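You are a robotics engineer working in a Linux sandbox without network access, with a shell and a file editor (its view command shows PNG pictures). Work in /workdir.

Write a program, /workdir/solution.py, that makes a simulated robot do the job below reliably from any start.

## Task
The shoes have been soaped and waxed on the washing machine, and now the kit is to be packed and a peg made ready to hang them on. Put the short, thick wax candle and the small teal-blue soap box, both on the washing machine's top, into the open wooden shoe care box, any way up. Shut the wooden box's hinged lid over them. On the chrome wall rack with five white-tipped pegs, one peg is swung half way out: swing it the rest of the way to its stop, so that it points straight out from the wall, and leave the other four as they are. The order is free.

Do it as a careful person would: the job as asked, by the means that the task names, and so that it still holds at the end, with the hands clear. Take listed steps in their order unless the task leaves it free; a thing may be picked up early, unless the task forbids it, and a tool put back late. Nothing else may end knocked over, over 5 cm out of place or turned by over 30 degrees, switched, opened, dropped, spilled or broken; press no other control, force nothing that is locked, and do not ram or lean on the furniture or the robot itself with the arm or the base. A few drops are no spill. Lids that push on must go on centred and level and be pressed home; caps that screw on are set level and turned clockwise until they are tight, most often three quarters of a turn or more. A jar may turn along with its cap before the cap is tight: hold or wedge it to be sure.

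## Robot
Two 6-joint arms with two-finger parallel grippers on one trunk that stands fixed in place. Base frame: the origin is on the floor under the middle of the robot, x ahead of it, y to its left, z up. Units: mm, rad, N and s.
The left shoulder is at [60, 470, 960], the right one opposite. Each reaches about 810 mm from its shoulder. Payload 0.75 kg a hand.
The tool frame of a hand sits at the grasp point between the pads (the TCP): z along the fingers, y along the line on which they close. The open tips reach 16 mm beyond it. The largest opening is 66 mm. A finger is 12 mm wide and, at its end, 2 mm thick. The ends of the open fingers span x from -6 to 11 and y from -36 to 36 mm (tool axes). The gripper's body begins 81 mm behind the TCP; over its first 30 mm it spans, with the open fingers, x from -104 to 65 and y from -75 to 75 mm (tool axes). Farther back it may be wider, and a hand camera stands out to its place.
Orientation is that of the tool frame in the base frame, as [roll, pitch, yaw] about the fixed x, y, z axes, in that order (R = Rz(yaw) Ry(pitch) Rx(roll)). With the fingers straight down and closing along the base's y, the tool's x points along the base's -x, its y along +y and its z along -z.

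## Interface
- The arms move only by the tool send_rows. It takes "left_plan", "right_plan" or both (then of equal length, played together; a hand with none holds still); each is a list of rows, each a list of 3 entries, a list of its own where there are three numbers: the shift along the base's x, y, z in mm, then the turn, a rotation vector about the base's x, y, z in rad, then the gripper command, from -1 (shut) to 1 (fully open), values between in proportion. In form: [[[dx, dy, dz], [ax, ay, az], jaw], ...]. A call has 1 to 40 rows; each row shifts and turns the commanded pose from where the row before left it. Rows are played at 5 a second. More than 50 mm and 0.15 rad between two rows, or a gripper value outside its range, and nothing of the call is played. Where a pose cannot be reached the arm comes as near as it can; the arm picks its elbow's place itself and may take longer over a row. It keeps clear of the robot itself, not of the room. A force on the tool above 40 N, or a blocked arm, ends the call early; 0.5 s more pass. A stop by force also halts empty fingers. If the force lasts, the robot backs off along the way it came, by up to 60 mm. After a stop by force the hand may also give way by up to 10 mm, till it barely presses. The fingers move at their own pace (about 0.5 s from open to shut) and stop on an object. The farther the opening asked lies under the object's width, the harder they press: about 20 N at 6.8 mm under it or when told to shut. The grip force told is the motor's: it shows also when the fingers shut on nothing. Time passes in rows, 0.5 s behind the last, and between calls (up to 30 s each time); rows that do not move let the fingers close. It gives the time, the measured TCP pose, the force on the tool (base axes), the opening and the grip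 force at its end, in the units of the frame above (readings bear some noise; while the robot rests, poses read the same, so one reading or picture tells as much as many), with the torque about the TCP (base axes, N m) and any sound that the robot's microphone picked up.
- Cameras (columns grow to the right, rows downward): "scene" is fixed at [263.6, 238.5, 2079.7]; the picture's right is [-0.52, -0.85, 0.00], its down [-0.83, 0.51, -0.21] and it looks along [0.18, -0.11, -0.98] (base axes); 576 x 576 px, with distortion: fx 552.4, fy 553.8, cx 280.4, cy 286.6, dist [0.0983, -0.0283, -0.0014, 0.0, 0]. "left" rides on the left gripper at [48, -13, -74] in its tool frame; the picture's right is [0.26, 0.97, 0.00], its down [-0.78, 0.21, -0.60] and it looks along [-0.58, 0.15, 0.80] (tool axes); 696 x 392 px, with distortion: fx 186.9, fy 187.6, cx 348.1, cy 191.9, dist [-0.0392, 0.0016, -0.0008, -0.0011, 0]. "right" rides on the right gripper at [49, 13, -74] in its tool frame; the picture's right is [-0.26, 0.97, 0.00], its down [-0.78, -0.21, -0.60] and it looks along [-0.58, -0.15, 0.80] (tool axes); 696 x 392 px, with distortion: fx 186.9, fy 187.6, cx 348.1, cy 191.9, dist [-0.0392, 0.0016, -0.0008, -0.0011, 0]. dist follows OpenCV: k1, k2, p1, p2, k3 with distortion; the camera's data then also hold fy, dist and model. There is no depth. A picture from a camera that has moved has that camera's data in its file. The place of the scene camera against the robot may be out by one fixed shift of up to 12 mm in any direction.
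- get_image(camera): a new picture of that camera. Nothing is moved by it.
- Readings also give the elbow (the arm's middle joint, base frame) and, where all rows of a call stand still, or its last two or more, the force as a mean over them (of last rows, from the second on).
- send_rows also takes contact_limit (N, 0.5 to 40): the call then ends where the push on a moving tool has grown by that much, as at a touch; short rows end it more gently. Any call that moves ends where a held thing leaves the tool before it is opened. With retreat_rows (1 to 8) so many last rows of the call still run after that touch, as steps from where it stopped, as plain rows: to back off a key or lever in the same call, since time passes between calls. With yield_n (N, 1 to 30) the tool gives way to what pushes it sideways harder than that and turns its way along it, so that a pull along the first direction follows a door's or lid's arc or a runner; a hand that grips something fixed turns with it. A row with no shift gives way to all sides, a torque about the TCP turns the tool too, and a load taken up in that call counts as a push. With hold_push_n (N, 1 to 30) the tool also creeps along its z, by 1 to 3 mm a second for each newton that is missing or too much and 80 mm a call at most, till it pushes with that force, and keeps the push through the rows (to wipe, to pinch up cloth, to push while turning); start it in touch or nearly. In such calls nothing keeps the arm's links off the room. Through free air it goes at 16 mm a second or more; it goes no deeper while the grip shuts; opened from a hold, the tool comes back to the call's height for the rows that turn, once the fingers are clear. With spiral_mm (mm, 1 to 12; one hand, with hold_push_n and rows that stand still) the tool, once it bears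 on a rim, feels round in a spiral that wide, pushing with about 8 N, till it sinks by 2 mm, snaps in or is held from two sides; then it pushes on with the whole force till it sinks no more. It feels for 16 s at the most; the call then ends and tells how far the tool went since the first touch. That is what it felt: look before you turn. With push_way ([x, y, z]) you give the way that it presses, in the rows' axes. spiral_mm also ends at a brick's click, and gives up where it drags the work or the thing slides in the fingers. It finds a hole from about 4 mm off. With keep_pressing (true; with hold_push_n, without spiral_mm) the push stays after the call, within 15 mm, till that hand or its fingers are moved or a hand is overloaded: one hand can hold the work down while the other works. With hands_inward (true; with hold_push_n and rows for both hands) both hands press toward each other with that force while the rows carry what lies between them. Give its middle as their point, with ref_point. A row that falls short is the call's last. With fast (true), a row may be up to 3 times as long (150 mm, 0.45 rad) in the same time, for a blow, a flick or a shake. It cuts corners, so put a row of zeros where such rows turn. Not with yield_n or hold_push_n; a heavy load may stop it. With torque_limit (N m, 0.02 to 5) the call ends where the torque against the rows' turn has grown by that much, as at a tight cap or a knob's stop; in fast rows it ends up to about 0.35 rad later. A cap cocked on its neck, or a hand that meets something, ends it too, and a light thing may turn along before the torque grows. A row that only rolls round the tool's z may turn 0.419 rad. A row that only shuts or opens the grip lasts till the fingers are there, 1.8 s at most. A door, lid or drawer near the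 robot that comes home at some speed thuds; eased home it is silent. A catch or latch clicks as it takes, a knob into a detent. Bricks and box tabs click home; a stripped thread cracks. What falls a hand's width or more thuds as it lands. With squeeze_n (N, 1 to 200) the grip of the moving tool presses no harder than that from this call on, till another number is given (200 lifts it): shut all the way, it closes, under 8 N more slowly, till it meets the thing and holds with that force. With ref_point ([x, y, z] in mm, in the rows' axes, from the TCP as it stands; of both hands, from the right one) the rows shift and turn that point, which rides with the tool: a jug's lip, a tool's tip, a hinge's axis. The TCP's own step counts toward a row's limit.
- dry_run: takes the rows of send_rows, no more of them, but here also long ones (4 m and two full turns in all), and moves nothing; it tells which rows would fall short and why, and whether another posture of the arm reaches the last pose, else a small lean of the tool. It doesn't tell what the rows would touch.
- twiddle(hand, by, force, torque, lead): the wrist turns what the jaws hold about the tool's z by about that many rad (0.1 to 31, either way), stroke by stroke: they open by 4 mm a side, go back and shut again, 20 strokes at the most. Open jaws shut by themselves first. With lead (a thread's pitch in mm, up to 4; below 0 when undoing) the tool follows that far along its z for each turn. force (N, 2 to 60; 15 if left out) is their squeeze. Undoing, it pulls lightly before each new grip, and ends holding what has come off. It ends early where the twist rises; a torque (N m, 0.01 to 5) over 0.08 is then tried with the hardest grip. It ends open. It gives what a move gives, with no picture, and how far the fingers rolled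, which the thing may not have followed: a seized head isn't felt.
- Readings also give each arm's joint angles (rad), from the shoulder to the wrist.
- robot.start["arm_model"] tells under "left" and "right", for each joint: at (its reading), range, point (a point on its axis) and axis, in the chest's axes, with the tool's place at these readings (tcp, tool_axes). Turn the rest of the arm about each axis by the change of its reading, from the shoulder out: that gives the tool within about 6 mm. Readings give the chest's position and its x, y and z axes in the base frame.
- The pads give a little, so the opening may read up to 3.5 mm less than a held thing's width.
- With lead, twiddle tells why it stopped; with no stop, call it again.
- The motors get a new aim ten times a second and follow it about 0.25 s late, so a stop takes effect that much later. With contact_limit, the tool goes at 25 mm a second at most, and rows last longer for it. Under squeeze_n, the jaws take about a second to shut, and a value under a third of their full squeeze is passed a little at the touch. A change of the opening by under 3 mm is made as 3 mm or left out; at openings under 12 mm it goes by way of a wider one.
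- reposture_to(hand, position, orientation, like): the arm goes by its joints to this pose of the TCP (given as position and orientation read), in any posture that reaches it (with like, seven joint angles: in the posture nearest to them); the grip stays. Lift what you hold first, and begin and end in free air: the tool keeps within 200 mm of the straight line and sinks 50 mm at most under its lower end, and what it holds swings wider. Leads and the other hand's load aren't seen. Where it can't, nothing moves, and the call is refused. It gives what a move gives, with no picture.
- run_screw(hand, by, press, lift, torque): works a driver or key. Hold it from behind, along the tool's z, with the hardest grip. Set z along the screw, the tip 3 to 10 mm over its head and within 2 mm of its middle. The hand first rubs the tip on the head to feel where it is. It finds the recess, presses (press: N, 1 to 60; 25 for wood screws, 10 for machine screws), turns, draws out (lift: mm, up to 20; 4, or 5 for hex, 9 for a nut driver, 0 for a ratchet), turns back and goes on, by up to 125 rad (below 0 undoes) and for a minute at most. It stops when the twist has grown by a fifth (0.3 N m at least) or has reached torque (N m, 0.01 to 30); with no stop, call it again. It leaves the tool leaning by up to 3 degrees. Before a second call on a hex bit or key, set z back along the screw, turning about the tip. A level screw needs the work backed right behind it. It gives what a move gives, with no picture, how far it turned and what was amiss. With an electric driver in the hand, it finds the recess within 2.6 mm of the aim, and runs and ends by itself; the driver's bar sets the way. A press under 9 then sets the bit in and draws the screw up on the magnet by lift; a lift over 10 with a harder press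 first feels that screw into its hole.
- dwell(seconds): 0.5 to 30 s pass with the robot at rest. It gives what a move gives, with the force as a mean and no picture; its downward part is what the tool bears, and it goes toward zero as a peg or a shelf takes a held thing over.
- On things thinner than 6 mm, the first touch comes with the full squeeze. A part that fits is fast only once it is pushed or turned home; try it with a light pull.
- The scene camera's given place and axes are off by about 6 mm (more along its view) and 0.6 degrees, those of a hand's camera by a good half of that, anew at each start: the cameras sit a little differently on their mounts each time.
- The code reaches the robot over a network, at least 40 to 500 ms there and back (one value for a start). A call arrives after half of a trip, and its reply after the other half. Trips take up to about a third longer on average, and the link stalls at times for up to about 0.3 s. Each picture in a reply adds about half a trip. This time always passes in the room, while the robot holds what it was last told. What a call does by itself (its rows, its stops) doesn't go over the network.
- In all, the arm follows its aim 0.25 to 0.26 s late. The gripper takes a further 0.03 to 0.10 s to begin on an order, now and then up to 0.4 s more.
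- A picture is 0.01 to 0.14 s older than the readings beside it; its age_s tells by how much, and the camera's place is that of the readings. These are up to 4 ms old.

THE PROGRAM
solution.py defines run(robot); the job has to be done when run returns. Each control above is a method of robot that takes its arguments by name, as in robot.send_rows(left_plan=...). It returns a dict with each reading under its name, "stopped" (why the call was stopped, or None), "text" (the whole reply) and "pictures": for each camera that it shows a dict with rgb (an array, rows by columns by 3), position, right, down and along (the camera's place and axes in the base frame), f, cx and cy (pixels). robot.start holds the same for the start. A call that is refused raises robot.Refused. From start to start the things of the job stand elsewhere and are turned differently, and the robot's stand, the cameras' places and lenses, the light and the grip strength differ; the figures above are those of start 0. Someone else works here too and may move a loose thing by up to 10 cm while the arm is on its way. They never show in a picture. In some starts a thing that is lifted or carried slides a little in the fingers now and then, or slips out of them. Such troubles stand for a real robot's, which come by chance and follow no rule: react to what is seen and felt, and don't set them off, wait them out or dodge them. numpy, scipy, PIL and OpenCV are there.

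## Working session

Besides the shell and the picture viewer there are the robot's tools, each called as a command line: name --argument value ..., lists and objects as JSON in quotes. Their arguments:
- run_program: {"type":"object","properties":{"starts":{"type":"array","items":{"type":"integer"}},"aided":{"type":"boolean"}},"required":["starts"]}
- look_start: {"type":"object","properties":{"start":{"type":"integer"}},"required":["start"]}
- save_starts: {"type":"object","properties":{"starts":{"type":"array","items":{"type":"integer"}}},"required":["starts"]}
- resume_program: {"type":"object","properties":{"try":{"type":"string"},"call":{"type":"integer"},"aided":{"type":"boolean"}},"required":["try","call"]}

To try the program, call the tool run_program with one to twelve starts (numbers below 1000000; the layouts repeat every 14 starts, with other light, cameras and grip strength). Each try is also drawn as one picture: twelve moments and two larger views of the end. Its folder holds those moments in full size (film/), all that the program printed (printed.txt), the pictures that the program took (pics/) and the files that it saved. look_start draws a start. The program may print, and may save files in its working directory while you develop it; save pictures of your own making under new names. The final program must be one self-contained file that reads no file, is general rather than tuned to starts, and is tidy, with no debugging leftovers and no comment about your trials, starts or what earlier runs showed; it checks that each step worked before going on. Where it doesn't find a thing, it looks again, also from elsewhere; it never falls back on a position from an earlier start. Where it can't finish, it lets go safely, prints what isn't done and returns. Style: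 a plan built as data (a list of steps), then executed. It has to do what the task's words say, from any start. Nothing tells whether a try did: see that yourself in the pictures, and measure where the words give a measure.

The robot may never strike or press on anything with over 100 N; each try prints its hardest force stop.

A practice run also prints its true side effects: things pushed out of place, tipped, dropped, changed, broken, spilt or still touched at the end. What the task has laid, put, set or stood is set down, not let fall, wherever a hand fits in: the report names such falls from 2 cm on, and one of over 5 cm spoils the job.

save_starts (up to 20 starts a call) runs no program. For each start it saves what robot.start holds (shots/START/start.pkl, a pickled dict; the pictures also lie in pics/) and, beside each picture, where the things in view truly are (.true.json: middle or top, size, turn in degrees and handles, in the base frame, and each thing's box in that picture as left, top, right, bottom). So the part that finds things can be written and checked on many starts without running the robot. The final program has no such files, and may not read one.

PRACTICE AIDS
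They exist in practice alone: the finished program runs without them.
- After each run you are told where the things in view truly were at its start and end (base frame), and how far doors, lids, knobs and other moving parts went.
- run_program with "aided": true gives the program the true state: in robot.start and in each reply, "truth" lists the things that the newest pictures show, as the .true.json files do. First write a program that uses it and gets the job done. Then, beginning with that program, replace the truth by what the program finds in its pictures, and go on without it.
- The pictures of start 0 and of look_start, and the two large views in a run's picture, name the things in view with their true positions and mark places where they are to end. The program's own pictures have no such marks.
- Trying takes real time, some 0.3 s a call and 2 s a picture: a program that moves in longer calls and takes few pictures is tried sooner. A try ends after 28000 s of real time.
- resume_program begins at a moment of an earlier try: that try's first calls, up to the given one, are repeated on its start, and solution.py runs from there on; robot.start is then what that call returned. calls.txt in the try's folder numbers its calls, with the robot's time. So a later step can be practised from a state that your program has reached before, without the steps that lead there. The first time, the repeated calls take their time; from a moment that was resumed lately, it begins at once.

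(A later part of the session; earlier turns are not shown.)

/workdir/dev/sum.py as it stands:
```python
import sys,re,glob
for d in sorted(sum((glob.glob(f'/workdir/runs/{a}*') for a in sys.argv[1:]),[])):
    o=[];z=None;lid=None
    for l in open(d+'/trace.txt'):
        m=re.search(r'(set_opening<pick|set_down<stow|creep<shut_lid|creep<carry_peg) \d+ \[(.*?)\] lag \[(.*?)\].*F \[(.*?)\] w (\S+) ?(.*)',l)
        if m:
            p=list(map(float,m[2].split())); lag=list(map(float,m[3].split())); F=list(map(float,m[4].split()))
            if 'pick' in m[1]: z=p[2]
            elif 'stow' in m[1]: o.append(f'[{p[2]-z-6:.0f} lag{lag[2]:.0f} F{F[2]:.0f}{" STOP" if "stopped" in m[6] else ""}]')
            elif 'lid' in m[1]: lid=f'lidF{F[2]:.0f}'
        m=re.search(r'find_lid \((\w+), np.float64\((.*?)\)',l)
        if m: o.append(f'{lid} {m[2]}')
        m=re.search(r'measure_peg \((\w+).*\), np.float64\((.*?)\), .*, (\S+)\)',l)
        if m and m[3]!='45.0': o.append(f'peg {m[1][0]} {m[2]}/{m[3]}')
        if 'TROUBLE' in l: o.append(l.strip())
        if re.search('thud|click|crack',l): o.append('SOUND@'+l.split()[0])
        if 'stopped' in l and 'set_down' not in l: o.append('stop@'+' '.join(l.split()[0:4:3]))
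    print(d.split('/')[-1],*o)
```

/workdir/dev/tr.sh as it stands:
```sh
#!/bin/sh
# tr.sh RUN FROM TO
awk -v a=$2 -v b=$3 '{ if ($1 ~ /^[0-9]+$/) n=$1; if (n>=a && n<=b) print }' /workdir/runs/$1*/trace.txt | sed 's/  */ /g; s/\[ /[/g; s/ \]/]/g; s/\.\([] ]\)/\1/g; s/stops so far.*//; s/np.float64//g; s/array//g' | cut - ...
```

```bash
cd /workdir/dev; python3 sum.py 020; ./tr.sh 020_start65 7 17; echo; ./tr.sh 020_start63 108 128
```

```text
020_start60 [31 lag1 F-2] [17 lag3 F-0] [24 lag4 F6] [3 lag2 F8] lidF14 1.4 stop@86 carry_peg<g peg T -4.7/85.2 peg T 4.9/95.0
020_start63 [29 lag4 F4] [11 lag4 F9] [24 lag4 F6] [5 lag3 F-3 STOP] lidF18 0.2 TROUBLE in swing_peg () peg T 2.1/91.2 peg T 5.2/95.0
020_start64 [30 lag-1 F5] [18 lag5 F8] [30 lag4 F7] [12 lag5 F-3 STOP] lidF22 -3.6 stop@114 creep<carry_peg peg T 5.1/95.0
020_start65 TROUBLE in pack ('soap',) [37 lag4 F5] [15 lag0 F-4 STOP] [28 lag5 F6] [18 lag13 F-4 STOP] lidF16 0.2 peg T 5.0/95.0
020_start67 [17 lag-0 F4] [4 lag5 F-6 STOP] [27 lag4 F6] [12 lag7 F-3 STOP] lidF18 0.7 stop@106 creep<carry_peg peg T 5.6/95.0
020_start68 [18 lag2 F4] [1 lag3 F9] [19 lag-0 F5] [4 lag2 F10] lidF17 1.6 peg T 4.9/95.0
7 LOOK left top849 lid100 box+0.93[0.5 -2.1] soap+0.92[-0.1 -1.9] candle-0.00[0.5 -1.5] cpu4
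 follow_peg [560.8 190.1 1169.5]
8 t12 l travel<pick 11 [427 361 987] lag [-6.7 -0.7 9.5] [0.5 -1.6 -0.4] F [1 -1 6] w 66.0 
9 LOOK left top848 lid100 box-0.85[-0.5 -2.3] soap+0.92[-4 -0.2] candle-0.00[0 -1.1] cpu5
10 t14 l settle<pick 2 [430 364 976] lag [0.9 -0 -1.4] [0 0.3 0.3] F [3 -2 6] w 66.0 
11 t15 l pick<pack 4 [431 364 937] lag [1.6 -0 -0.1] [-0 0.1 0.1] F [2 -0 6] w 66.0 
12 LOOK left top848 lid100 box-0.76[-0.5 -2.3] soap-0.00[-96 36.8] candle-0.00[0 -1.1] cpu6
TROUBLE in pack ('soap',)
13 t17 l travel<pick 3 [427 365 958] lag [-2.1 1.7 -19.1] [0.8 2.3 0.4] F [1 0 -10] w 66.0 
14 LOOK left top848 lid100 box-0.56[-0.5 -2.3] soap-0.00[-96 36.8] candle-0.00[0 -1.1] cpu6
15 LOOK scene top848 lid100 box+0.95[0.6 -1.2] soap-0.88[1.9 -1.9] candle+0.61[0.9 -1.2] cpu7
16 t22 l travel<lookouts 11 [327 350 1212] lag [7.3 -0.5 -2.5] [-0.6 1.3 -0.1] F [3 -0 -8] w 66.0 
17 LOOK left top848 lid100 box+0.96[-0.5 -1.1] soap+0.89[1.8 -0.4] candle-0.00[0.3 -0.9] cpu8

108 t173 l creep<carry_peg 2 [463 -127 1160] lag [-21.1 -14 -0.3] [-0.2 0.3 -2.4] F [-22 15 1] w 1.0 
109 t174 l creep<carry_peg 2 [463 -130 1160] lag [-21.1 -14.8 -0.2] [-0.2 0.3 -2.4] F [-26 20 -0] w 1.0 
110 t175 l creep<carry_peg 2 [463 -131 1160] lag [-21.3 -14.2 -0.3] [-0.2 0.3 -2.4] F [-27 20 0] w 1.0 
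111 t176 l creep<carry_peg 2 [463 -135 1160] lag [-21.3 -15.7 -0.6] [0.2 0.4 -2.3] F [-29 19 -1] w 1.0 
112 t178 l creep<carry_peg 2 [463 -137 1160] lag [-21.5 -16.3 -0.7] [0.3 0.4 -2.2] F [-28 18 -0] w 1.0 
113 t179 l creep<carry_peg 2 [463 -139 1160] lag [-21.6 -16 -0.3] [0.1 0.4 -2.2] F [-28 19 1] w 0.8 
114 t180 l creep<carry_peg 2 [463 -140 1160] lag [-21.7 -15.5 -0.3] [0.1 0.4 -2.2] F [-28 18 0] w 0.8 
115 t181 l creep<carry_peg 2 [463 -143 1160] lag [-21.8 -16.6 -0.1] [-0.1 0.3 -2.5] F [-27 16 1] w 0.8 
116 t182 l creep<carry_peg 2 [463 -145 1160] lag [-22 -16.6 -0.3] [-0.2 0.3 -2.6] F [-29 16 0] w 0.8 
 carry_peg (False, ([460.4, -144.2, 1160.3]), (7.1))
117 t184 l set_opening<leave_peg 2 [462 -145 1161] lag [-22.5 -16.8 0.3] [-0.4 0.6 -2.7] F [-9 9 -4] w 65.5 
118 t186 l leave_peg<swing_peg 3 [473 -138 1139] lag [30.4 9.4 -33.1] [1.2 1 -0.1] F [24 -23 1] w 65.5 it fell short
TROUBLE in swing_peg ()
119 t188 l withdraw<recover 6 [464 -81 1147] lag [0.1 -2.2 6.5] [-0.2 -0.1 0.2] F [18 -20 1] w 65.5 
 follow_peg [467.5 -109.5 1160]
 measure_peg (True, ([467.1, -110.3, 1160.2]), (2.1), -1, 91.2)
121 t190 l withdraw<travel 4 [459 -52 1153] lag [-0.8 -1 6.1] [-0.1 -0 0] F [17 -18 0] w 65.5 
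122 t194 l travel<park 17 [300 479 1188] lag [-0.4 8.3 29.9] [-3.1 1 -2.1] F [12 0 10] w 65.5 
123 t198 r travel<take_peg 17 [444 -210 1161] lag [-0.1 0.1 1.1] [-0.4 -0.1 -0.6] F [2 -2 6] w 66.0 
 follow_peg [470.8 -112.6 1167.2]
125 t201 r take_peg<swing_peg 5 [466 -173 1163] lag [-1.4 -0.8 -4.4] [-0.7 0.7 -0.4] F [-11 -6 -2] w 66.0 
126 t202 r settle<take_peg 1 [468 -171 1165] lag [1 1.3 -1.8] [-0 0.3 -0.1] F [-12 -4 -2] w 66.0 
 follow_peg [469.9 -111.8 1167.1]
128 t204 r take_peg<swing_peg 4 [483 -137 1167] lag [-0.8 0.4 -0.2] [0.2 0.2 0.2] F [-11 -8 -3] w 66.0 
 follow_peg [469.5 -112.2 1166]
```

```bash
cd /workdir; ls; ls dev; wc -l dev/p*.py; cat dev/build.sh; cat dev/tr.sh
```

```text
dev
pics
runs
shots
solution.py
start0
base0.py
build.sh
cal.py
carry.py
crops.py
dbg1.py
dbg2.py
dbg3.py
dbg4.py
dbg5.py
ed.py
errs.pkl
faces.py
findev.py
fing.py
fit0.py
fit1.py
flat.py
fric.py
lag.py
lagfit.py
lib.py
mont.py
p1_geometry.py
p2_vision.py
p3_world.py
p4_arm.py
p5_plans.py
p6_job.py
p8_scen.py
p9_debug.py
pegev.py
pegev2.py
pegev3.py
pegev4.py
pegset.py
replay.py
rodev.py
srch.py
sum.py
tlid.py
tmove.py
tplan.py
tr.sh
tscene.py
tspot.py
  224 dev/p1_geometry.py
  168 dev/p2_vision.py
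  394 dev/p3_world.py
  235 dev/p4_arm.py
  174 dev/p5_plans.py
  327 dev/p6_job.py
   16 dev/p8_scen.py
   76 dev/p9_debug.py
   17 dev/pegev.py
   28 dev/pegev2.py
   21 dev/pegev3.py
   20 dev/pegev4.py
   10 dev/pegset.py
 1710 total
#!/bin/sh
cd /workdir/dev
cat p1_geometry.py p2_vision.py p3_world.py p4_arm.py p5_plans.py p6_job.py > ../solution.py
[ "$1" = debug ] && sed 's/ and f.f_code.co_filename == __file__//' p9_debug.py >> ../solution.py
python3 -m py_compile ../solution.py && rm -rf ../__pycache__; wc -l ../solution.py
#!/bin/sh
# tr.sh RUN FROM TO
awk -v a=$2 -v b=$3 '{ if ($1 ~ /^[0-9]+$/) n=$1; if (n>=a && n<=b) print }' /workdir/runs/$1*/trace.txt | sed 's/  */ /g; s/\[ /[/g; s/ \]/]/g; s/\.\([] ]\)/\1/g; s/stops so far.*//; s/np.float64//g; s/array//g' | cut -c1-190
```

```bash
cd /workdir/dev; cat p6_job.py
```

```text
# ---------------------------------------------------------------- the job

THINGS = ("soap", "candle")
# High poses from which the left hand overlooks the work: x, y, z, yaw and lean. The right hand's mirror them.
LOOKOUTS = [(320, 350, 1215, -35, 25), (300, 260, 1240, -15, 40), (400, 330, 1160, -90, 0), (360, 220, 1190, -30, 5),
            (380, 400, 1080, 0, 0), (490, 380, 1130, -90, 10), (390, 120, 1170, 60, 25), (330, 470, 1100, -60, 0)]
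LID_SHUT, PEG_HOME = 4 * DEG, 1.2 * DEG  # how near to their stops they must be seen
TOUCH = 10.0  # the growth of force, in N, that counts as a touch


class Job:
    """The steps of the job. Each one checks its own result and raises Trouble if that is not as it should be."""

    def __init__(self, robot):
        self.robot, self.world = robot, World()
        self.arms = {side: Arm(robot, self.world, side) for side in ("left", "right")}
        self.arm = self.arms["left"]
        self.seen, self.taken_from, self.swing_sense = set(), None, None

    # ---- looking

    def shoot(self, camera, picture=None):
        view = View(camera, picture or self.robot.get_image(camera=camera)["pictures"][camera])
        if camera == "scene":
            bodies = [body for arm in self.arms.values() for body in arm.link_bodies(arm.joints)
                      + arm.finger_bodies(arm.pose, arm.width, FINGER_SHADES) + arm.held_bodies(arm.pose, arm.held)]
            return Shot(view, None, None, lambda world: bodies)
        arm = self.arms[camera]
        tool, width, held = view.given.times(arm.given_mount.inverse()), arm.width, arm.held

        def shades(world):
            pose = world.true_pose(camera, tool)
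            return arm.finger_bodies(pose, width, FINGER_SHADES) + arm.held_bodies(pose, held)

        return Shot(view, arm.mount, tool, shades)

    def look(self, camera=None, sought=None, picture=None):
        shot = self.shoot(camera or self.arm.side, picture)
        loose = [name for name in THINGS if not (self.arm.held and self.arm.held.name == name)]
        self.seen = self.world.observe(shot, ["box"] + loose * bool(self.world["lid"] > 60 * DEG), sought)
        return shot

    def sees(self, name, camera=None):
        self.look(camera, sought=name)
        return name in self.seen

    def lookouts(self):
        """Take the hand to one lookout after another."""
        arm = self.arm
        for x, y, z, yaw, lean in LOOKOUTS:
            pose = arm.leaned(Pose(np.array([x, -arm.sense * y, z], float), rz(-arm.sense * yaw * DEG) @ FINGERS_DOWN),
                              lean * DEG)
            q = arm.raised(pose, z)
            if q is not None and arm.room_at(q, FULL_OPENING, arm.held) >= ROOMY:
                arm.travel(arm.pose_at(q))
                yield

    def locate(self, name):
        """Look for a thing from here, from above and from the lookouts. Tells whether it was found."""
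        return (self.sees(name) or self.sees(name, "scene")
                or any(self.sees(name) for _ in self.lookouts()) or self.sees(name, "scene"))

    def find_box(self):
        if not self.world.known:
            self.look("scene", picture=self.robot.start["pictures"]["scene"])
        if "box" in self.world.known:
            self.use(min(self.arms.values(), key=lambda arm: length(arm.shoulder - self.world.pose("box").p)))
        require(self.locate("box"), "the wooden box is nowhere to be seen")

    def find_peg(self):
        overview, shots = self.look("scene"), [self.look()]
        for _ in self.lookouts():
            shots.append(self.look())
            if len(shots) > 3:
                overview = self.look("scene")
            if self.world.find_peg([overview] + shots[-3:]):
                self.swing_sense = -np.sign(self.world["peg"][3])
                return
        raise Trouble("no peg is seen to stand away from the wall")

    # ---- packing

    def pack(self, name):
        require(not self.arm.held or self.arm.held.name == name, "the hand is not free")
        if not self.arm.held:
            require(name in self.world.sure or self.locate(name), f"the {name} is nowhere to be seen")
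            if self.is_packed(name):
                return
            self.pick(name)
        self.stow()
        self.locate(name)
        require(self.is_packed(name), f"the {name} is not in the box")

    def is_packed(self, name):
        return name in self.world.known and self.world.over_box(self.world.pose(name).p)

    def pick(self, name):
        arm, world = self.arm, self.world

        def tool(distance):
            return world.pose(name).times(grasp.tool).backed(distance)

        for _ in range(4):
            grasp = plan_grasp(arm, name)
            planned_room = grasp_room(arm, grasp, SNUG)
            hover = next((d for d in (80, 110, 150, 190, 230) if arm.room(tool(d), grasp.opening) >= ROOMY), 80)
            arm.travel(tool(hover), grasp.opening)
            require(self.locate(name), f"the {name} is nowhere to be seen")
            require(not self.is_packed(name), f"the {name} is in the box already")
            if arm.is_near(tool(hover)) and grasp_room(arm, grasp, SNUG) > max(planned_room - 3, 0):
                break
        else:
            raise Trouble(f"the {name} does not stay where it was seen")
        for distance in [80] * (hover > 120) + [40]:
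            arm.settle(tool(hover), 6)
            arm.slide(tool(distance))
            require(self.sees(name) and arm.is_near(tool(distance)), f"the {name} is no longer under the hand")
            hover = distance
        arm.settle(tool(hover), 3)
        arm.slide(tool(0), 12)
        require(arm.settle(tool(0), 2.5) < 7, f"the hand does not get down over the {name}")
        self.look()
        require(length(arm.pose.p - tool(0).p) < 12, f"the {name} is no longer between the fingers")
        self.taken_from = tool(0)
        arm.set_opening(0)
        world.forget(name)
        if not grasp.widths[0] < arm.width < grasp.widths[1]:
            arm.set_opening(grasp.opening)
            arm.slide(self.taken_from.backed(LIFT))
            raise Trouble(f"the fingers did not close on the {name}")
        arm.held = grasp.held
        arm.slide(plan_lift(arm, self.taken_from), 15)

    def stow(self):
        arm, world = self.arm, self.world
        opening = min(arm.width + RELEASE_SLACK + 2, FULL_OPENING)
        leave_room = not any(map(self.is_packed, THINGS))

        def tool(distance):
            return world.pose("box").times(spot).backed(distance)

        for _ in range(4):
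            spot = plan_spot(arm, opening, leave_room)
            planned_room = spot_room(arm, spot, opening)
            arm.travel(tool(SPOT_HOVER))
            sightings = [self.sees("box", camera) for camera in ("scene", arm.side)]
            require(any(sightings) or self.locate("box"), "the wooden box is not seen")
            if arm.is_near(tool(SPOT_HOVER)) and spot_room(arm, spot, opening) > max(planned_room - 4, 0):
                break
        else:
            raise Trouble("the wooden box does not stay where it was seen")
        arm.settle(tool(SPOT_HOVER), 4)
        arm.slide(tool(40))
        arm.settle(tool(40), 3)
        self.set_down(tool(0), opening)
        arm.slide(tool(SPOT_HOVER))

    def set_down(self, tool, opening):
        """Lower the held thing till it stands, and let go of it."""
        arm, world = self.arm, self.world
        name = arm.held.name
        touched = arm.play([tool.backed(16)], 10)
        for _ in range(3):
            if not touched and arm.pose.p[2] - tool.p[2] > 4:
                arm.aim = arm.read
                touched = arm.play([tool.backed(-2)], 5, contact_limit=TOUCH)
        require(arm.pose.p[2] - tool.p[2] < 22, f"the {name} does not go all the way down")
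        thing, rest = arm.pose.times(arm.held.pose), world.rests[name]
        arm.held = None
        arm.set_opening(opening)
        heading, lift = bearing((thing.R @ rest.T)[:, 0]), BOX_FLOOR * world.over_box(thing.p)
        world.plant(name, np.r_[thing.p[:2], heading, lift], rest)

    # ---- the lid

    def shut_lid(self):
        arm, world = self.arm, self.world
        require("box" in self.seen or self.locate("box"), "the wooden box is not seen")
        for _ in range(4):
            poses, box = plan_lid(arm), world.pose("box")
            arm.travel(poses[0], 0)
            self.look("scene", sought="box")
            moved = box.to(world.pose("box"))
            if length(moved[:3]) < 12 and length(moved[3:]) < 4 * DEG:
                break
        else:
            raise Trouble("the wooden box does not stay where it was seen")
        arm.settle(poses[0], 5)
        if not arm.play(poses[1:], 14):
            arm.creep([poses[-1].shifted(-depth * UP) for depth in np.arange(1, 25) * CREEP_STEP], 4)
        arm.aim = arm.read
        _, across, up = world.lid_at(0).local(arm.pose.carry(FINGERTIP))
        pressed_to = np.arctan2(up - LID_THICKNESS, -across)
        world.plant("lid", np.clip(pressed_to, 0, world["lid"]))
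        arm.slide(arm.pose.backed(70))
        arm.set_opening(FULL_OPENING)
        require(any(world.find_lid(self.shoot(arm.side)) for _ in self.lookouts()), "the lid is not seen")
        require(max(pressed_to, world["lid"]) < LID_SHUT, "the lid is not shut")

    # ---- the peg

    def swing_peg(self):
        require(not self.arm.held, "the hand is not free")
        short, stuck = self.peg_shortfall(), False
        for _ in self.arms:
            if short > PEG_HOME and not stuck:
                plans = [(arm, *plan_swing(arm, self.swing_sense)) for arm in self.arms.values()]
                arm, style, span = max(plans, key=lambda plan: plan[2])
                require(span > PEG_HOME, "neither hand can swing the peg any farther")
                self.use(arm)
                self.take_peg(style)
                held_up = self.carry_peg(style, span)
                self.leave_peg()
                before, short = short, self.peg_shortfall()
                stuck = held_up and before - PEG_HOME < short < PEG_STOP + PEG_HOME
        require(short <= PEG_HOME or stuck, "the peg is not at its stop")

    def peg_shortfall(self):
        """By how much the peg is seen to be short of its stop."""
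        if not self.world.measure_peg(self.shoot("scene")):
            self.park()
            require(self.world.measure_peg(self.shoot("scene")), "the peg is not seen")
        return PEG_STOP - self.swing_sense * self.world["peg"][3]

    def take_peg(self, style):
        arm, world, sightings = self.arm, self.world, 0
        arm.travel(peg_grasp(arm, style).backed(PEG_HOVER))
        for distance in (0.6 * PEG_HOVER, 0.25 * PEG_HOVER, 0):
            sightings += world.follow_peg(self.shoot(arm.side), [4 if sightings else 15] * 3) is not None
            require(sightings or distance, "the hand's camera does not show the peg")
            require(arm.solve(peg_grasp(arm, style)) is not None, "the peg is out of reach")
            arm.slide(peg_grasp(arm, style).backed(distance))
            arm.settle(peg_grasp(arm, style).backed(distance), 4)
        arm.set_opening(0)
        if not PEG_RADIUS < arm.width < 3 * TIP_RADIUS:
            self.leave_peg()
            raise Trouble("the fingers did not close on the peg")

    def carry_peg(self, style, span):
        """Swing the gripped peg briskly till nearly straight, then step by step. Tells whether it was held up."""
        arm, world, sense = self.arm, self.world, self.swing_sense
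        pivot = world.pose("peg").carry([PEG_LENGTH, 0, 0])
        start = arm.pose.carry(PAD) - pivot
        brisk, step = np.clip(-sense * world["peg"][3] - 2 * DEG, 0, span), CREEP_STEP / PEG_LENGTH

        def arc(angles):
            return [peg_grasp(arm, style, sense * angle) for angle in angles]

        held_up = arm.play(arc(np.linspace(0, brisk, 20)), 14) or arm.creep(arc(np.arange(brisk + step, span, step)), 8)
        world.swing_peg(bearing(rz(-bearing(start)) @ (arm.pose.carry(PAD) - pivot)))
        return bool(held_up)

    def leave_peg(self):
        """Open and draw off along the rod, where a touch would not turn it; a little upwards, as the arm sags."""
        arm, peg = self.arm, self.world.pose("peg")
        arm.set_opening(FULL_OPENING)
        here = arm.pose.shifted(UP * (peg.p[2] - arm.pose.p[2] + 12))
        for distance in (20, 45, 95):
            arm.aim = arm.read
            arm.slide(here.shifted(-distance * peg.R[:, 0]))

    # ---- the hands

    def use(self, arm):
        if arm is not self.arm:
            self.park()
            self.arm = arm

    def park(self):
        arm = self.arm
        self.let_go()
        if length(arm.read.p - arm.home.p) > 30:
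            arm.travel(self.world.true_pose(arm.side, arm.home))
        require(arm.room_at(arm.joints) >= ROOMY, "the hand is not clear")

    def let_go(self):
        """Put a held thing back where it was taken from."""
        arm = self.arm
        if arm.held:
            above = self.taken_from.backed(LIFT)
            arm.travel(above)
            arm.settle(above, 4)
            self.set_down(self.taken_from, FULL_OPENING)
            arm.slide(above)

    def recover(self):
        """After trouble: open an empty hand and draw it back."""
        self.seen = set()
        if not self.arm.held:
            self.arm.set_opening(min(max(self.arm.opening, self.arm.width + 16), FULL_OPENING))
        self.arm.withdraw()

    def attempt(self, action, *arguments):
        try:
            action(self, *arguments)
            return True
        except (Trouble, self.robot.Refused, np.linalg.LinAlgError) as trouble:
            print(f"Trouble: {trouble}.")
            return False


Step = namedtuple("Step", "name goal action arguments needs attempts")

PLAN = [
    Step("box found", "find the wooden box", Job.find_box, (), (), 2),
    Step("peg found", "find the peg that is half way out", Job.find_peg, (), (), 2),
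    Step("soap packed", "put the soap box into the wooden box", Job.pack, ("soap",), ("box found",), 6),
    Step("candle packed", "put the candle into the wooden box", Job.pack, ("candle",), ("box found",), 6),
    Step("lid shut", "shut the lid", Job.shut_lid, (), ("soap packed", "candle packed"), 3),
    Step("peg out", "swing the peg out to its stop", Job.swing_peg, (), ("peg found",), 3),
    Step("hands clear", "take the hands clear", Job.park, (), (), 3),
]


def run(robot):
    job, done = Job(robot), set()
    for step in PLAN:
        for _ in range(step.attempts * done.issuperset(step.needs)):
            if job.attempt(step.action, *step.arguments):
                done.add(step.name)
                break
            job.attempt(Job.recover)
        job.attempt(Job.let_go)
    left_undone = [step.goal for step in PLAN if step.name not in done]
    print("Not done: " + "; ".join(left_undone) + "." if left_undone else "All done.")
```

```bash
cd /workdir/dev; cat p4_arm.py; cat p5_plans.py
```

```text
# ---------------------------------------------------------------- the arms

UPPER_ARM_LENGTH, UPPER_ARM_BEND, FOREARM_LENGTH, HAND_LENGTH = 305.8, 0.196, 300.0, 199.8
ROOMY = 25.0  # the clearance wanted on free ways
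CREEP_STEP = 2.0


class Arm:
    """One arm. Its poses are true ones, as far as they are known; its joint angles are as read."""

    def __init__(self, robot, world, side):
        model = robot.start["arm_model"][side]
        self.robot, self.world, self.side = robot, world, side
        self.sense = -1 if side == "left" else 1
        self.shoulder = np.add(robot.start["chest position"], model["point"][1])
        self.limits = np.delete(model["range"], 2, axis=0) + [0.07, -0.07]
        self.limits[[2, 4], 0] = 0.6, 0.3  # neither the elbow nor the wrist is ever quite straight
        self.take_reading(robot.start)
        self.aim, self.home, self.opening, self.held = self.read, self.read, FULL_OPENING, None
        view = View(side, robot.start["pictures"][side])
        self.given_mount = self.read.inverse().times(view.given)
        self.mount = camera_mount(view, self.read, self.width)

    def take_reading(self, reply):
        orientation = Rotation.from_euler("xyz", reply[self.side + "_orientation"]).as_matrix()
        self.read = Pose(np.array(reply[self.side + "_position"], float), orientation)
        self.joints = np.delete(reply[self.side + "_joint angles"], 2)
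        self.width = reply[self.side + "_width"]

    @property
    def pose(self):
        return self.world.true_pose(self.side, self.read)

    def is_near(self, pose):
        miss = self.pose.to(pose)
        return length(miss[:3]) < 28 and length(miss[3:]) < 12 * DEG

    def links(self, q):
        """The frames of the upper arm, the forearm, the wrist and the tool at these joint angles."""
        waist = rz(self.sense * q[0])
        upper = Pose(self.shoulder, waist @ ry(q[1] + UPPER_ARM_BEND))
        fore = Pose(upper.carry(UPPER_ARM_LENGTH * UP), waist @ ry(q[1] + q[2]))
        wrist = Pose(fore.p, fore.R @ rz(self.sense * q[3]))
        hand = Pose(fore.carry(FOREARM_LENGTH * UP), wrist.R @ ry(q[4]) @ rz(self.sense * q[5]))
        return upper, fore, wrist, hand.backed(-HAND_LENGTH)

    def pose_at(self, q):
        return self.world.true_pose(self.side, self.links(q)[-1])

    def solve(self, pose):
        """The joint angles for a pose, or None if it is out of easy reach."""
        read = self.world.read_pose(self.side, pose)
        span = read.backed(HAND_LENGTH).p - self.shoulder
        a, b, c = UPPER_ARM_LENGTH, FOREARM_LENGTH, length(span)
        if not abs(a - b) < c < a + b:
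            return None
        slope = np.arctan2(length(span[:2]), span[2])
        upper = slope - np.arccos((a * a + c * c - b * b) / (2 * a * c)) - UPPER_ARM_BEND
        fore = slope + np.arccos((b * b + c * c - a * a) / (2 * b * c))
        m = (rz(bearing(span)) @ ry(fore)).T @ read.R
        q = np.array([self.sense * bearing(span), upper, fore - upper, self.sense * np.arctan2(m[1, 2], m[0, 2]),
                      np.arccos(np.clip(m[2, 2], -1, 1)), self.sense * np.arctan2(m[2, 1], -m[2, 0])])
        return q if np.all((q > self.limits[:, 0]) & (q < self.limits[:, 1])) else None

    def leaned(self, pose, angle):
        """The pose with the fingers swung away from the shoulder by this angle."""
        return Pose(pose.p, turn(-angle * rz(bearing(pose.p - self.shoulder))[:, 1]) @ pose.R)

    def raised(self, pose, height):
        """Joint angles that bring the hand up to this height, leaning it no more than it takes."""
        pose = pose.shifted(UP * max(height - pose.p[2], 0))
        solutions = (self.solve(self.leaned(pose, angle * DEG)) for angle in range(0, 51, 5))
        return next((q for q in solutions if q is not None), None)

    def finger_bodies(self, pose, opening, shapes=FINGERS):
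        half = opening / 2 * pose.R[:, 1]
        return [Body("finger", shape, pose.shifted(side * half)) for side, shape in shapes.items()]

    def held_bodies(self, pose, held):
        return [Body(held.name, held.shape, pose.times(held.pose))] if held else []

    def link_bodies(self, q):
        upper, fore, wrist, _ = self.links(q)
        pose = self.pose_at(q)
        return ([Body("arm", UPPER_ARM, upper), Body("arm", FOREARM[0], fore), Body("arm", FOREARM[1], wrist)]
                + [Body("arm", shape, pose) for shape in PALM + [HAND_CAMERA]])

    def room(self, pose, opening=None, held=None, but=None, enough=ROOMY):
        """The clearance that the arm, its fingers and a held thing would have at a pose."""
        q = self.solve(pose)
        return -np.inf if q is None else self.room_at(q, opening, held, but, enough)

    def room_at(self, q, opening=None, held=None, but=None, enough=ROOMY):
        pose, obstacles = self.pose_at(q), self.world.all_bodies(but)
        fingers = self.finger_bodies(pose, self.width if opening is None else opening)
        enough = clearance(fingers, obstacles + [self.world.ground(-4)], enough)
        enough = clearance(self.link_bodies(q), obstacles + [self.world.ground(LOW_CLUTTER)], enough)
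        return clearance(self.held_bodies(pose, held), obstacles, enough) if held else enough

    def find_way(self, goal):
        """The shortest way with room to spare: direct, or by one or two poses higher up or nearer the shoulder."""
        start, end, here = self.joints, self.solve(goal), self.pose
        require(end is not None, "a pose is out of reach")
        most = min(self.room_at(q, held=self.held) for q in (start, end))
        lowest = min(here.p[2], goal.p[2], self.world["top"] + 150)
        vias = [self.solve(pose.backed(distance)) for pose in (here, goal) for distance in (50, 100)]
        for pose, pull, height in itertools.product(map(self.pose_at, np.linspace(start, end, 4)),
                                                    (0, 0.2, 0.4), (200, 270, 320, 360, 400)):
            pulled = pose.shifted(pull * (self.shoulder - pose.p) * [1, 1, 0])
            vias.append(self.raised(pulled, self.world["top"] + height))
        stops = np.array([start, end] + list({tuple(q) for q in vias if q is not None}))
        counts = (abs(stops[:, None] - stops) @ [25, 25, 20, 8, 10, 5]).astype(int) + 1
        leg_rooms = {}

        def leg(a, b):
            return np.linspace(stops[a], stops[b], counts[a, b] + 1)[1:]

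        def room(q):
            return min(self.pose_at(q).p[2] - lowest + ROOMY + 10, self.room_at(q, held=self.held, enough=most))

        def leg_room(a, b, floor):
            if (a, b) not in leg_rooms:
                coarse_to_fine = (q for k in (0, 4, 2, 6, 1, 3, 5, 7) for q in leg(a, b)[::-1][k::8])
                leg_rooms[a, b] = least(map(room, coarse_to_fine), floor)
            return leg_rooms[a, b]

        def merit(way, floor):
            legs = list(zip(way, way[1:]))
            return least((leg_room(a, b, floor) for a, b in legs[::2] + legs[1::2]), floor)

        ways = [(0, *between, 1) for k in range(3) for between in itertools.permutations(range(2, len(stops)), k)]
        # A load is better kept over the top than taken out towards the robot.
        outward = [0.06 * max(min(here.p[0], goal.p[0]) - self.pose_at(q).p[0], 0) * bool(self.held) for q in stops]
        way = best_of([(0.1 * counts[way[:-1], way[1:]].sum() + len(way) + max(outward[k] for k in way), way)
                       for way in ways], merit, most, min(most - 4, 10))
        require(way, "there is no free way")
        return [self.pose_at(q) for a, b in zip(way, way[1:]) for q in leg(a, b)]

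    def play(self, poses, pace=30.0, **options):
        """Pass through the poses at up to `pace` mm a row, easing in and out. Gives why it was stopped, or None."""
        path = [self.aim] + [self.world.read_pose(self.side, pose) for pose in poses]
        steps = np.array([a.to(b) for a, b in zip(path, path[1:])])
        due = np.r_[0, np.cumsum(np.maximum(length(steps[:, :3]), 300 * length(steps[:, 3:])) / pace + 1e-6)]
        for count in itertools.count(1):
            speeds = np.minimum(np.minimum(np.arange(1, count + 1), np.arange(count, 0, -1)) / 3, 1)
            if speeds.sum() >= due[-1]:
                break
        places = np.interp(np.cumsum(speeds) / speeds.sum() * due[-1], due, np.arange(len(path)))
        segments = np.minimum(places.astype(int), len(steps) - 1)
        marks = [self.aim] + [path[k].moved(steps[k] * (place - k)) for k, place in zip(segments, places)]
        rows = [a.to(b) for a, b in zip(marks, marks[1:])]
        for first in range(0, len(rows), 40):
            stopped = self.send(rows[first:first + 40], marks[min(first + 40, len(rows))], **options)
            if stopped:
                return stopped
        return None

    def send(self, rows, aim, **options):
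        jaw = 2 * self.opening / FULL_OPENING - 1
        plan = [[row[:3].tolist(), row[3:].tolist(), jaw] for row in rows]
        before = self.joints
        reply = self.robot.send_rows(**{self.side + "_plan": plan}, **options)
        self.take_reading(reply)
        self.world.follow_arm(self.side, length((self.joints - before)[:5]))
        stopped = reply["stopped"] or ("it fell short" if length(self.read.p - aim.p) > 45 else None)
        self.aim = self.read if stopped else aim
        return stopped

    def follow(self, poses, pace=30.0):
        """Pass through the poses in free air."""
        stopped = self.play(poses, pace)
        if self.held and self.width < self.held.shape.high.min():
            name, self.held = self.held.name, None
            raise Trouble(f"the {name} slipped out of the fingers")
        require(not stopped, f"the arm was stopped: {stopped}")
        self.aim = self.aim.moved(0.5 * self.aim.to(self.read))

    def slide(self, pose, pace=20.0):
        self.follow([pose], pace)

    def settle(self, pose, tolerance):
        """Make up for the sag and the friction of the joints till the hand is at the pose."""
        for _ in range(4):
            miss = self.pose.to(pose)
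            if length(miss[:3]) < tolerance and length(miss[3:]) < 0.7 * tolerance * DEG:
                break
            self.aim = self.read
            self.slide(pose)
        return length(self.pose.to(pose)[:3])

    def creep(self, poses, run_in):
        """Go through poses a short step apart till the hand lags or its grip slides. Tells whether it was held up.

        The first `run_in` steps may be used up by the friction of the joints."""
        places, width = [self.read.p], self.width
        for count, pose in enumerate(poses):
            aim = self.world.read_pose(self.side, pose)
            way = self.aim.to(aim)
            if self.send([way / 2] * 2, aim) or self.width < width - 1.2:
                return True
            places.append(self.read.p)
            if count > run_in and (places[-1] - places[-3]) @ way[:3] < 0.7 * way[:3] @ way[:3]:
                return True
        return False

    def set_opening(self, opening):
        if opening != self.opening:
            self.opening = opening
            self.send([np.zeros(6)] * 2, self.aim)

    def withdraw(self):
        """Leave a tight spot in a straight line: backwards, upwards, or between the two."""
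        here, now = self.pose, self.room_at(self.joints, held=self.held)
        if now >= ROOMY - 8:
            return
        back = -here.R[:, 2]
        exits = [(0.03 * distance + cost, here.shifted(distance * way / length(way)))
                 for distance in (30, 60, 90, 120, 160, 200) for cost, way in ((0, back), (1, back + UP), (2, UP))]

        def merit(goal, _):
            rooms = [self.room(pose, held=self.held) for pose in here.line(goal, 6)]
            return rooms[-1] + 3 * min(min(rooms) - now + 2, 0) if min(rooms) > -np.inf else -np.inf

        goal = best_of(exits, merit, ROOMY, now)
        if goal is not None:
            self.slide(goal)

    def travel(self, goal, opening=FULL_OPENING):
        """Go to a pose in the open; an empty hand comes with this opening."""
        self.withdraw()
        if not self.held:
            self.set_opening(opening)
        self.follow(self.find_way(goal), 30.0 if self.held else 40.0)


# ---------------------------------------------------------------- how to take hold

SNUG = 14.0  # the clearance wanted where the hand goes in between things
GRIP_DEPTH, LIFT, RELEASE_SLACK, SPOT_HOVER = 12.0, 80.0, 11.0, 140.0
LID_PUSH_RADIUS, PEG_GRIP, PEG_HOVER = 128.0, 22.0, 110.0
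LID_AJAR = 2 * DEG  # from here on the lid is eased home
EASY_ELBOW = 1.0  # with a straighter elbow, the friction of the joints reads as a large force
PEG_OVERSWING = 11 * DEG  # how far beyond square to the wall the stop is felt for

# The tool's pose in the thing's frame, the thing as it will sit in the hand, the least and the greatest
# width at which the fingers may close on it, and the opening to come with.
Grasp = namedtuple("Grasp", "tool held widths opening")


def twist(arm, pose, yaw):
    """By how many degrees a hand of this yaw is turned from its easiest."""
    return abs((yaw - bearing(pose.p - arm.shoulder) + np.pi) % (2 * np.pi) - np.pi) / DEG


def plan_grasp(arm, name):
    """The most upright grasp across a thing's narrow side that leaves the hand room."""
    world = arm.world
    thing, half = world.pose(name), SHAPES[name].high
    across = min((k for k in range(3) if abs(thing.R[2, k]) < 0.5), key=lambda k: half[k])
    width = 2 * half[across] + 2
    yaws = bearing(thing.R[:, across]) + np.arange(90, 450, 15 if world.is_round(name) else 180) * DEG
    point = thing.p + UP * (abs(thing.R[2]) @ half - GRIP_DEPTH)
    options = [(0.15 * abs(pitch) + 0.15 * abs(roll) + 0.008 * roll ** 2
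                + 0.012 * twist(arm, thing, yaw) + 0.02 * (FULL_OPENING - opening),
                (yaw, pitch * DEG, roll * DEG, opening))
               for yaw in yaws for pitch in range(-40, 41, 10) for roll in range(-30, 31, 6)
               for opening in {min(width + slack, FULL_OPENING) for slack in (13, 19, 26)}]

    def grasp_of(option):
        yaw, pitch, roll, opening = option
        tool, square = (Pose(point, rz(yaw) @ FINGERS_DOWN @ rx(r) @ ry(pitch)).times(Pose(-PAD, np.eye(3)))
                        for r in (roll, 0))
        between = tool.local(thing.carry(SHAPES[name].edge))
        between = between[between[:, 2] < FINGERTIP[2], 1]
        tool = tool.shifted(tool.R[:, 1] * (between.max() + between.min()) / 2)
        held = Body(name, SHAPES[name], square.inverse().times(thing))
        widths = (width - 6, np.ptp(between) + 9)
        return Grasp(thing.inverse().times(tool), held, widths, opening), (opening - np.ptp(between)) / 2

    def merit(option, floor):
        grasp, play = grasp_of(option)
        most = min(SNUG, play + 3)
        return grasp_room(arm, grasp, most, floor) if most > floor else most

    option = best_of(options, merit, SNUG, 0)
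    require(option, f"there is no room to take the {name}")
    return grasp_of(option)[0]


def grasp_room(arm, grasp, most, floor=-np.inf):
    tool = arm.world.pose(grasp.held.name).times(grasp.tool)
    return least((arm.room(tool.backed(d), grasp.opening, grasp.held if d > 30 else None, grasp.held.name, most)
                  for d in (0, 80, 35, 17, 57)), floor)


def plan_lift(arm, tool):
    """Where to lift the held thing to: up and, as far as there is room, in over the top, away from its front edge."""
    inward = np.clip(arm.world["box"][0] - tool.p[0], 0, 50)
    options = [(3 * (1 - share), tool.backed(LIFT).shifted([share * inward, 0, 0])) for share in (1, 0.5, 0)]

    def merit(goal, floor):
        return least((arm.room(pose, held=arm.held, enough=SNUG) for pose in tool.line(goal, 5)), floor)

    return best_of(options, merit, SNUG, 0) or tool.backed(LIFT)


def plan_spot(arm, opening, leave_room):
    """Where and how to set the held thing down in the box: the tool's pose in the box's frame."""
    world, held = arm.world, arm.held
    box = world.pose("box")
    far = -np.sign(box.local(arm.shoulder)[0])
    thing_up = held.pose.R @ world.rests[held.name][2]
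    held_pitch = np.arctan2(thing_up[0], -thing_up[2])
    options = []
    for yaw, pitch, along, across in itertools.product(
            np.add.outer([0, 90, 180, 270], [-20, 0, 20]).ravel() * DEG,
            {round(share * held_pitch, 2) for share in (0, 0.5, 1)}, (0, 8, 16, 24), (-7, 0, 7)):
        tool = Pose(np.zeros(3), ry(-far * along * DEG) @ rx(across * DEG) @ rz(yaw) @ FINGERS_DOWN @ ry(pitch))
        corners = tool.times(held.pose).carry(held.shape.corners)
        height = BOX_FLOOR - corners[:, 2].min()
        points = np.vstack([corners] + [b.pose.carry(b.shape.edge) for b in arm.finger_bodies(tool, opening)])
        points = points[points[:, 2] < BOX_RIM - height]
        at_rim = points + np.outer((BOX_RIM - height - points[:, 2]) / tool.R[2, 2], tool.R[:, 2])
        swept = np.vstack([points, at_rim])[:, :2]
        low, high = -BOX_INSIDE + SNUG - swept.min(0), BOX_INSIDE - SNUG - swept.max(0)
        if np.any(high - low < -2 * (SNUG - 4)):
            continue
        low, high = np.minimum(low, (low + high) / 2), np.maximum(high, (low + high) / 2)
        cost = (0.15 * np.arccos(min((tool.R @ thing_up)[2], 1)) / DEG + 0.05 * np.arccos(-tool.R[2, 2]) / DEG
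                + 0.005 * twist(arm, box, world["box"][2] + yaw))
        for x, y, drop in itertools.product(np.r_[low[0] - 5, np.linspace(low[0], high[0], 7), high[0] + 5],
                                            np.linspace(low[1], high[1], 1 + int(min((high[1] - low[1]) / 6, 3))),
                                            (0, 6, 12)):
            options.append((cost + 1.2 * drop + 0.15 * leave_room * max(45 - far * x, 0),
                            Pose(np.array([x, y, height + drop]), tool.R)))

    spot = best_of(options, lambda spot, floor: spot_room(arm, spot, opening, floor), SNUG, 1)
    require(spot, f"there is no room for the {held.name} in the box")
    return spot


def spot_room(arm, spot, opening, floor=-np.inf):
    tool = arm.world.pose("box").times(spot)
    return least((arm.room(tool.backed(d), opening, arm.held if d else None, enough=SNUG)
                  for d in (0, SPOT_HOVER, 18, 70, 42, 105)), floor)


def plan_lid(arm):
    """Poses that bring the shut fingertips in behind the lid and carry it down its arc till it is nearly shut."""
    world = arm.world
    angles = np.linspace(max(world["lid"], LID_AJAR), LID_AJAR, 2 + int(max(world["lid"], 0) / (8 * DEG)))
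    behind = world.lid_at(min(angles[0], 90 * DEG)).R[:, 2]
    others = [b for b in world.all_bodies() if b.shape is not LID] + [world.ground(LOW_CLUTTER)]

    def poses_of(option):
        offset, yaw, lean, run_up = option
        poses = []
        for angle in angles:
            point = world.lid_at(angle).carry([offset, -LID_PUSH_RADIUS, LID_THICKNESS])
            pose = Pose(point, rz(bearing(point - arm.shoulder) + yaw) @ FINGERS_DOWN)
            poses.append(arm.leaned(pose, lean * ramp(angle, -30 * DEG, 70 * DEG)).times(Pose(-FINGERTIP, np.eye(3))))
        return [poses[0].shifted(run_up * behind)] + poses

    def rooms(poses):
        yield arm.room(poses[0], 0)
        yield ROOMY * min(arm.solve(poses[0])[2] / EASY_ELBOW, 1)
        for angle, pose in zip(angles, poses[1:]):
            q = arm.solve(pose)
            lids = [Body("lid", shape, world.lid_at(max(angle - ahead * DEG, 0)))
                    for ahead in (0, 12, 24) for shape in (LID, CLASP)]
            yield -np.inf if q is None else clearance(arm.link_bodies(q), others + lids, ROOMY)
        yield ROOMY if arm.raised(poses[0], world["top"] + 320) is not None else 0

    options = [(0.04 * abs(offset) + 0.02 * abs(yaw) + 0.1 * lean + 0.03 * run_up,
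                (offset, yaw * DEG, lean * DEG, run_up))
               for offset in (-90, -60, 60, 90) for yaw in range(-90, 91, 30)
               for lean in range(0, 51, 10) for run_up in (50, 70, 90)]
    option = best_of(options, lambda option, floor: least(rooms(poses_of(option)), floor), ROOMY, 5)
    require(option, "there is no room to shut the lid")
    return poses_of(option)


def peg_grasp(arm, style, swung=0.0):
    """The level hand with one finger over the peg and one under it, once the peg has swung by this much."""
    point, (skew, roll) = arm.world.peg_at(swung).carry([PEG_GRIP, 0, 0]), style
    return Pose(point, rz(bearing(point - arm.shoulder) + skew) @ ry(90 * DEG) @ rz(roll)).times(Pose(-PAD, np.eye(3)))


def plan_swing(arm, sense):
    """The way of holding the peg with which this arm swings it farthest, and by how much."""
    swings = np.arange(0, max(PEG_OVERSWING - sense * arm.world["peg"][3], 0) + 2 * DEG, 2 * DEG)

    def span(style):
        grasp = peg_grasp(arm, style)
        if min(arm.room(grasp.backed(d), FULL_OPENING, but="peg") for d in (PEG_HOVER, PEG_HOVER / 2)) < SNUG:
            return -1.0
        reached = -1.0
        for swung in swings:
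            pose = peg_grasp(arm, style, sense * swung)
            rod = arm.world.peg_at(sense * swung).R[:, 0]
            if rod @ pose.R[:, 2] < -0.1 or arm.room(pose, FULL_OPENING, but="peg") < SNUG:
                break
            reached = swung
        return reached

    styles = itertools.product(np.array([24, -24, 19, -19, 30, -30, 14, -14, 38, -38]) * DEG, (90 * DEG, -90 * DEG))
    return max(((style, span(style)) for style in styles), key=lambda pair: pair[1])
```

```bash
cd /workdir/dev; ./tr.sh 020_start63 84 125
```

```text
86 t144 l travel<take_peg 17 [517 225 1177] lag [-5.1 -0.2 8.5] [0.6 0.1 1.1] F [-0 -0 5] w 66.0 
 follow_peg [551.8 136.2 1161.2]
88 t146 l take_peg<swing_peg 5 [537 185 1158] lag [0.4 5.6 -3.4] [0.4 0.9 1.3] F [-14 5 -2] w 66.0 
89 t147 l settle<take_peg 2 [537 180 1163] lag [0.2 -0.1 1.3] [-0.2 0.2 0.1] F [-14 5 -2] w 66.0 
 follow_peg [552.2 136 1160.1]
91 t150 l take_peg<swing_peg 4 [556 146 1161] lag [-1.1 -0.6 1] [-0.1 -0 -0.5] F [-15 7 -3] w 66.0 
 follow_peg [551.8 137.5 1160.3]
93 t152 l take_peg<swing_peg 3 [571 123 1160] lag [0.1 -1.9 -0.3] [0 0.1 -0.4] F [-15 8 -4] w 66.0 
94 t153 l set_opening<take_peg 2 [572 122 1161] lag [1.1 -1.5 0.9] [0 -0.1 0.2] F [-11 6 1] w 9.5 
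95 t158 l carry_peg<g 19 [465 -103 1160] lag [-18.9 -14.6 0.3] [-0 0.4 -2.2] F [-26 18 0] w 1.5 
96 t159 l creep<carry_peg 2 [465 -106 1160] lag [-19.2 -15.1 0.1] [0.2 0.5 -2.3] F [-27 19 0] w 1.2 
97 t160 l creep<carry_peg 2 [464 -107 1160] lag [-19.3 -14.4 -0.2] [0.1 0.5 -2.2] F [-21 14 -0] w 1.2 
98 t161 l creep<carry_peg 2 [464 -109 1160] lag [-19.4 -14.8 -0] [-0.2 0.4 -2.2] F [-26 19 1] w 1.2 
99 t162 l creep<carry_peg 2 [464 -111 1160] lag [-19.4 -14.8 0] [-0.2 0.4 -2.1] F [-28 18 -1] w 1.2 
100 t164 l creep<carry_peg 2 [464 -114 1160] lag [-20 -15.3 -0.1] [-0.2 0.3 -2.3] F [-28 19 0] w 1.0 
101 t165 l creep<carry_peg 2 [464 -115 1160] lag [-19.9 -14.7 -0.1] [-0.2 0.3 -2.3] F [-28 18 -0] w 1.0 
102 t166 l creep<carry_peg 2 [464 -117 1160] lag [-20.1 -14.6 -0.3] [-0 0.2 -2.3] F [-27 20 1] w 1.0 
103 t167 l creep<carry_peg 2 [463 -118 1160] lag [-20.3 -14.1 -0.2] [-0 0.2 -2.3] F [-26 20 1] w 1.0 
104 t168 l creep<carry_peg 2 [463 -119 1160] lag [-20.4 -13.5 -0] [-0.1 0.2 -2.3] F [-27 19 -0] w 1.0 
105 t170 l creep<carry_peg 2 [463 -122 1160] lag [-20.4 -13.9 -0] [-0.1 0.2 -2.2] F [-26 19 0] w 1.0 
106 t171 l creep<carry_peg 2 [463 -124 1160] lag [-20.6 -14.7 -0.1] [0.1 0.4 -2.5] F [-25 16 -1] w 1.0 
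107 t172 l creep<carry_peg 2 [463 -126 1160] lag [-20.8 -14.4 -0.4] [-0.2 0.3 -2.5] F [-26 18 -0] w 1.0 
108 t173 l creep<carry_peg 2 [463 -127 1160] lag [-21.1 -14 -0.3] [-0.2 0.3 -2.4] F [-22 15 1] w 1.0 
109 t174 l creep<carry_peg 2 [463 -130 1160] lag [-21.1 -14.8 -0.2] [-0.2 0.3 -2.4] F [-26 20 -0] w 1.0 
110 t175 l creep<carry_peg 2 [463 -131 1160] lag [-21.3 -14.2 -0.3] [-0.2 0.3 -2.4] F [-27 20 0] w 1.0 
111 t176 l creep<carry_peg 2 [463 -135 1160] lag [-21.3 -15.7 -0.6] [0.2 0.4 -2.3] F [-29 19 -1] w 1.0 
112 t178 l creep<carry_peg 2 [463 -137 1160] lag [-21.5 -16.3 -0.7] [0.3 0.4 -2.2] F [-28 18 -0] w 1.0 
113 t179 l creep<carry_peg 2 [463 -139 1160] lag [-21.6 -16 -0.3] [0.1 0.4 -2.2] F [-28 19 1] w 0.8 
114 t180 l creep<carry_peg 2 [463 -140 1160] lag [-21.7 -15.5 -0.3] [0.1 0.4 -2.2] F [-28 18 0] w 0.8 
115 t181 l creep<carry_peg 2 [463 -143 1160] lag [-21.8 -16.6 -0.1] [-0.1 0.3 -2.5] F [-27 16 1] w 0.8 
116 t182 l creep<carry_peg 2 [463 -145 1160] lag [-22 -16.6 -0.3] [-0.2 0.3 -2.6] F [-29 16 0] w 0.8 
 carry_peg (False, ([460.4, -144.2, 1160.3]), (7.1))
117 t184 l set_opening<leave_peg 2 [462 -145 1161] lag [-22.5 -16.8 0.3] [-0.4 0.6 -2.7] F [-9 9 -4] w 65.5 
118 t186 l leave_peg<swing_peg 3 [473 -138 1139] lag [30.4 9.4 -33.1] [1.2 1 -0.1] F [24 -23 1] w 65.5 it fell short
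TROUBLE in swing_peg ()
119 t188 l withdraw<recover 6 [464 -81 1147] lag [0.1 -2.2 6.5] [-0.2 -0.1 0.2] F [18 -20 1] w 65.5 
 follow_peg [467.5 -109.5 1160]
 measure_peg (True, ([467.1, -110.3, 1160.2]), (2.1), -1, 91.2)
121 t190 l withdraw<travel 4 [459 -52 1153] lag [-0.8 -1 6.1] [-0.1 -0 0] F [17 -18 0] w 65.5 
122 t194 l travel<park 17 [300 479 1188] lag [-0.4 8.3 29.9] [-3.1 1 -2.1] F [12 0 10] w 65.5 
123 t198 r travel<take_peg 17 [444 -210 1161] lag [-0.1 0.1 1.1] [-0.4 -0.1 -0.6] F [2 -2 6] w 66.0 
 follow_peg [470.8 -112.6 1167.2]
125 t201 r take_peg<swing_peg 5 [466 -173 1163] lag [-1.4 -0.8 -4.4] [-0.7 0.7 -0.4] F [-11 -6 -2] w 66.0 
```

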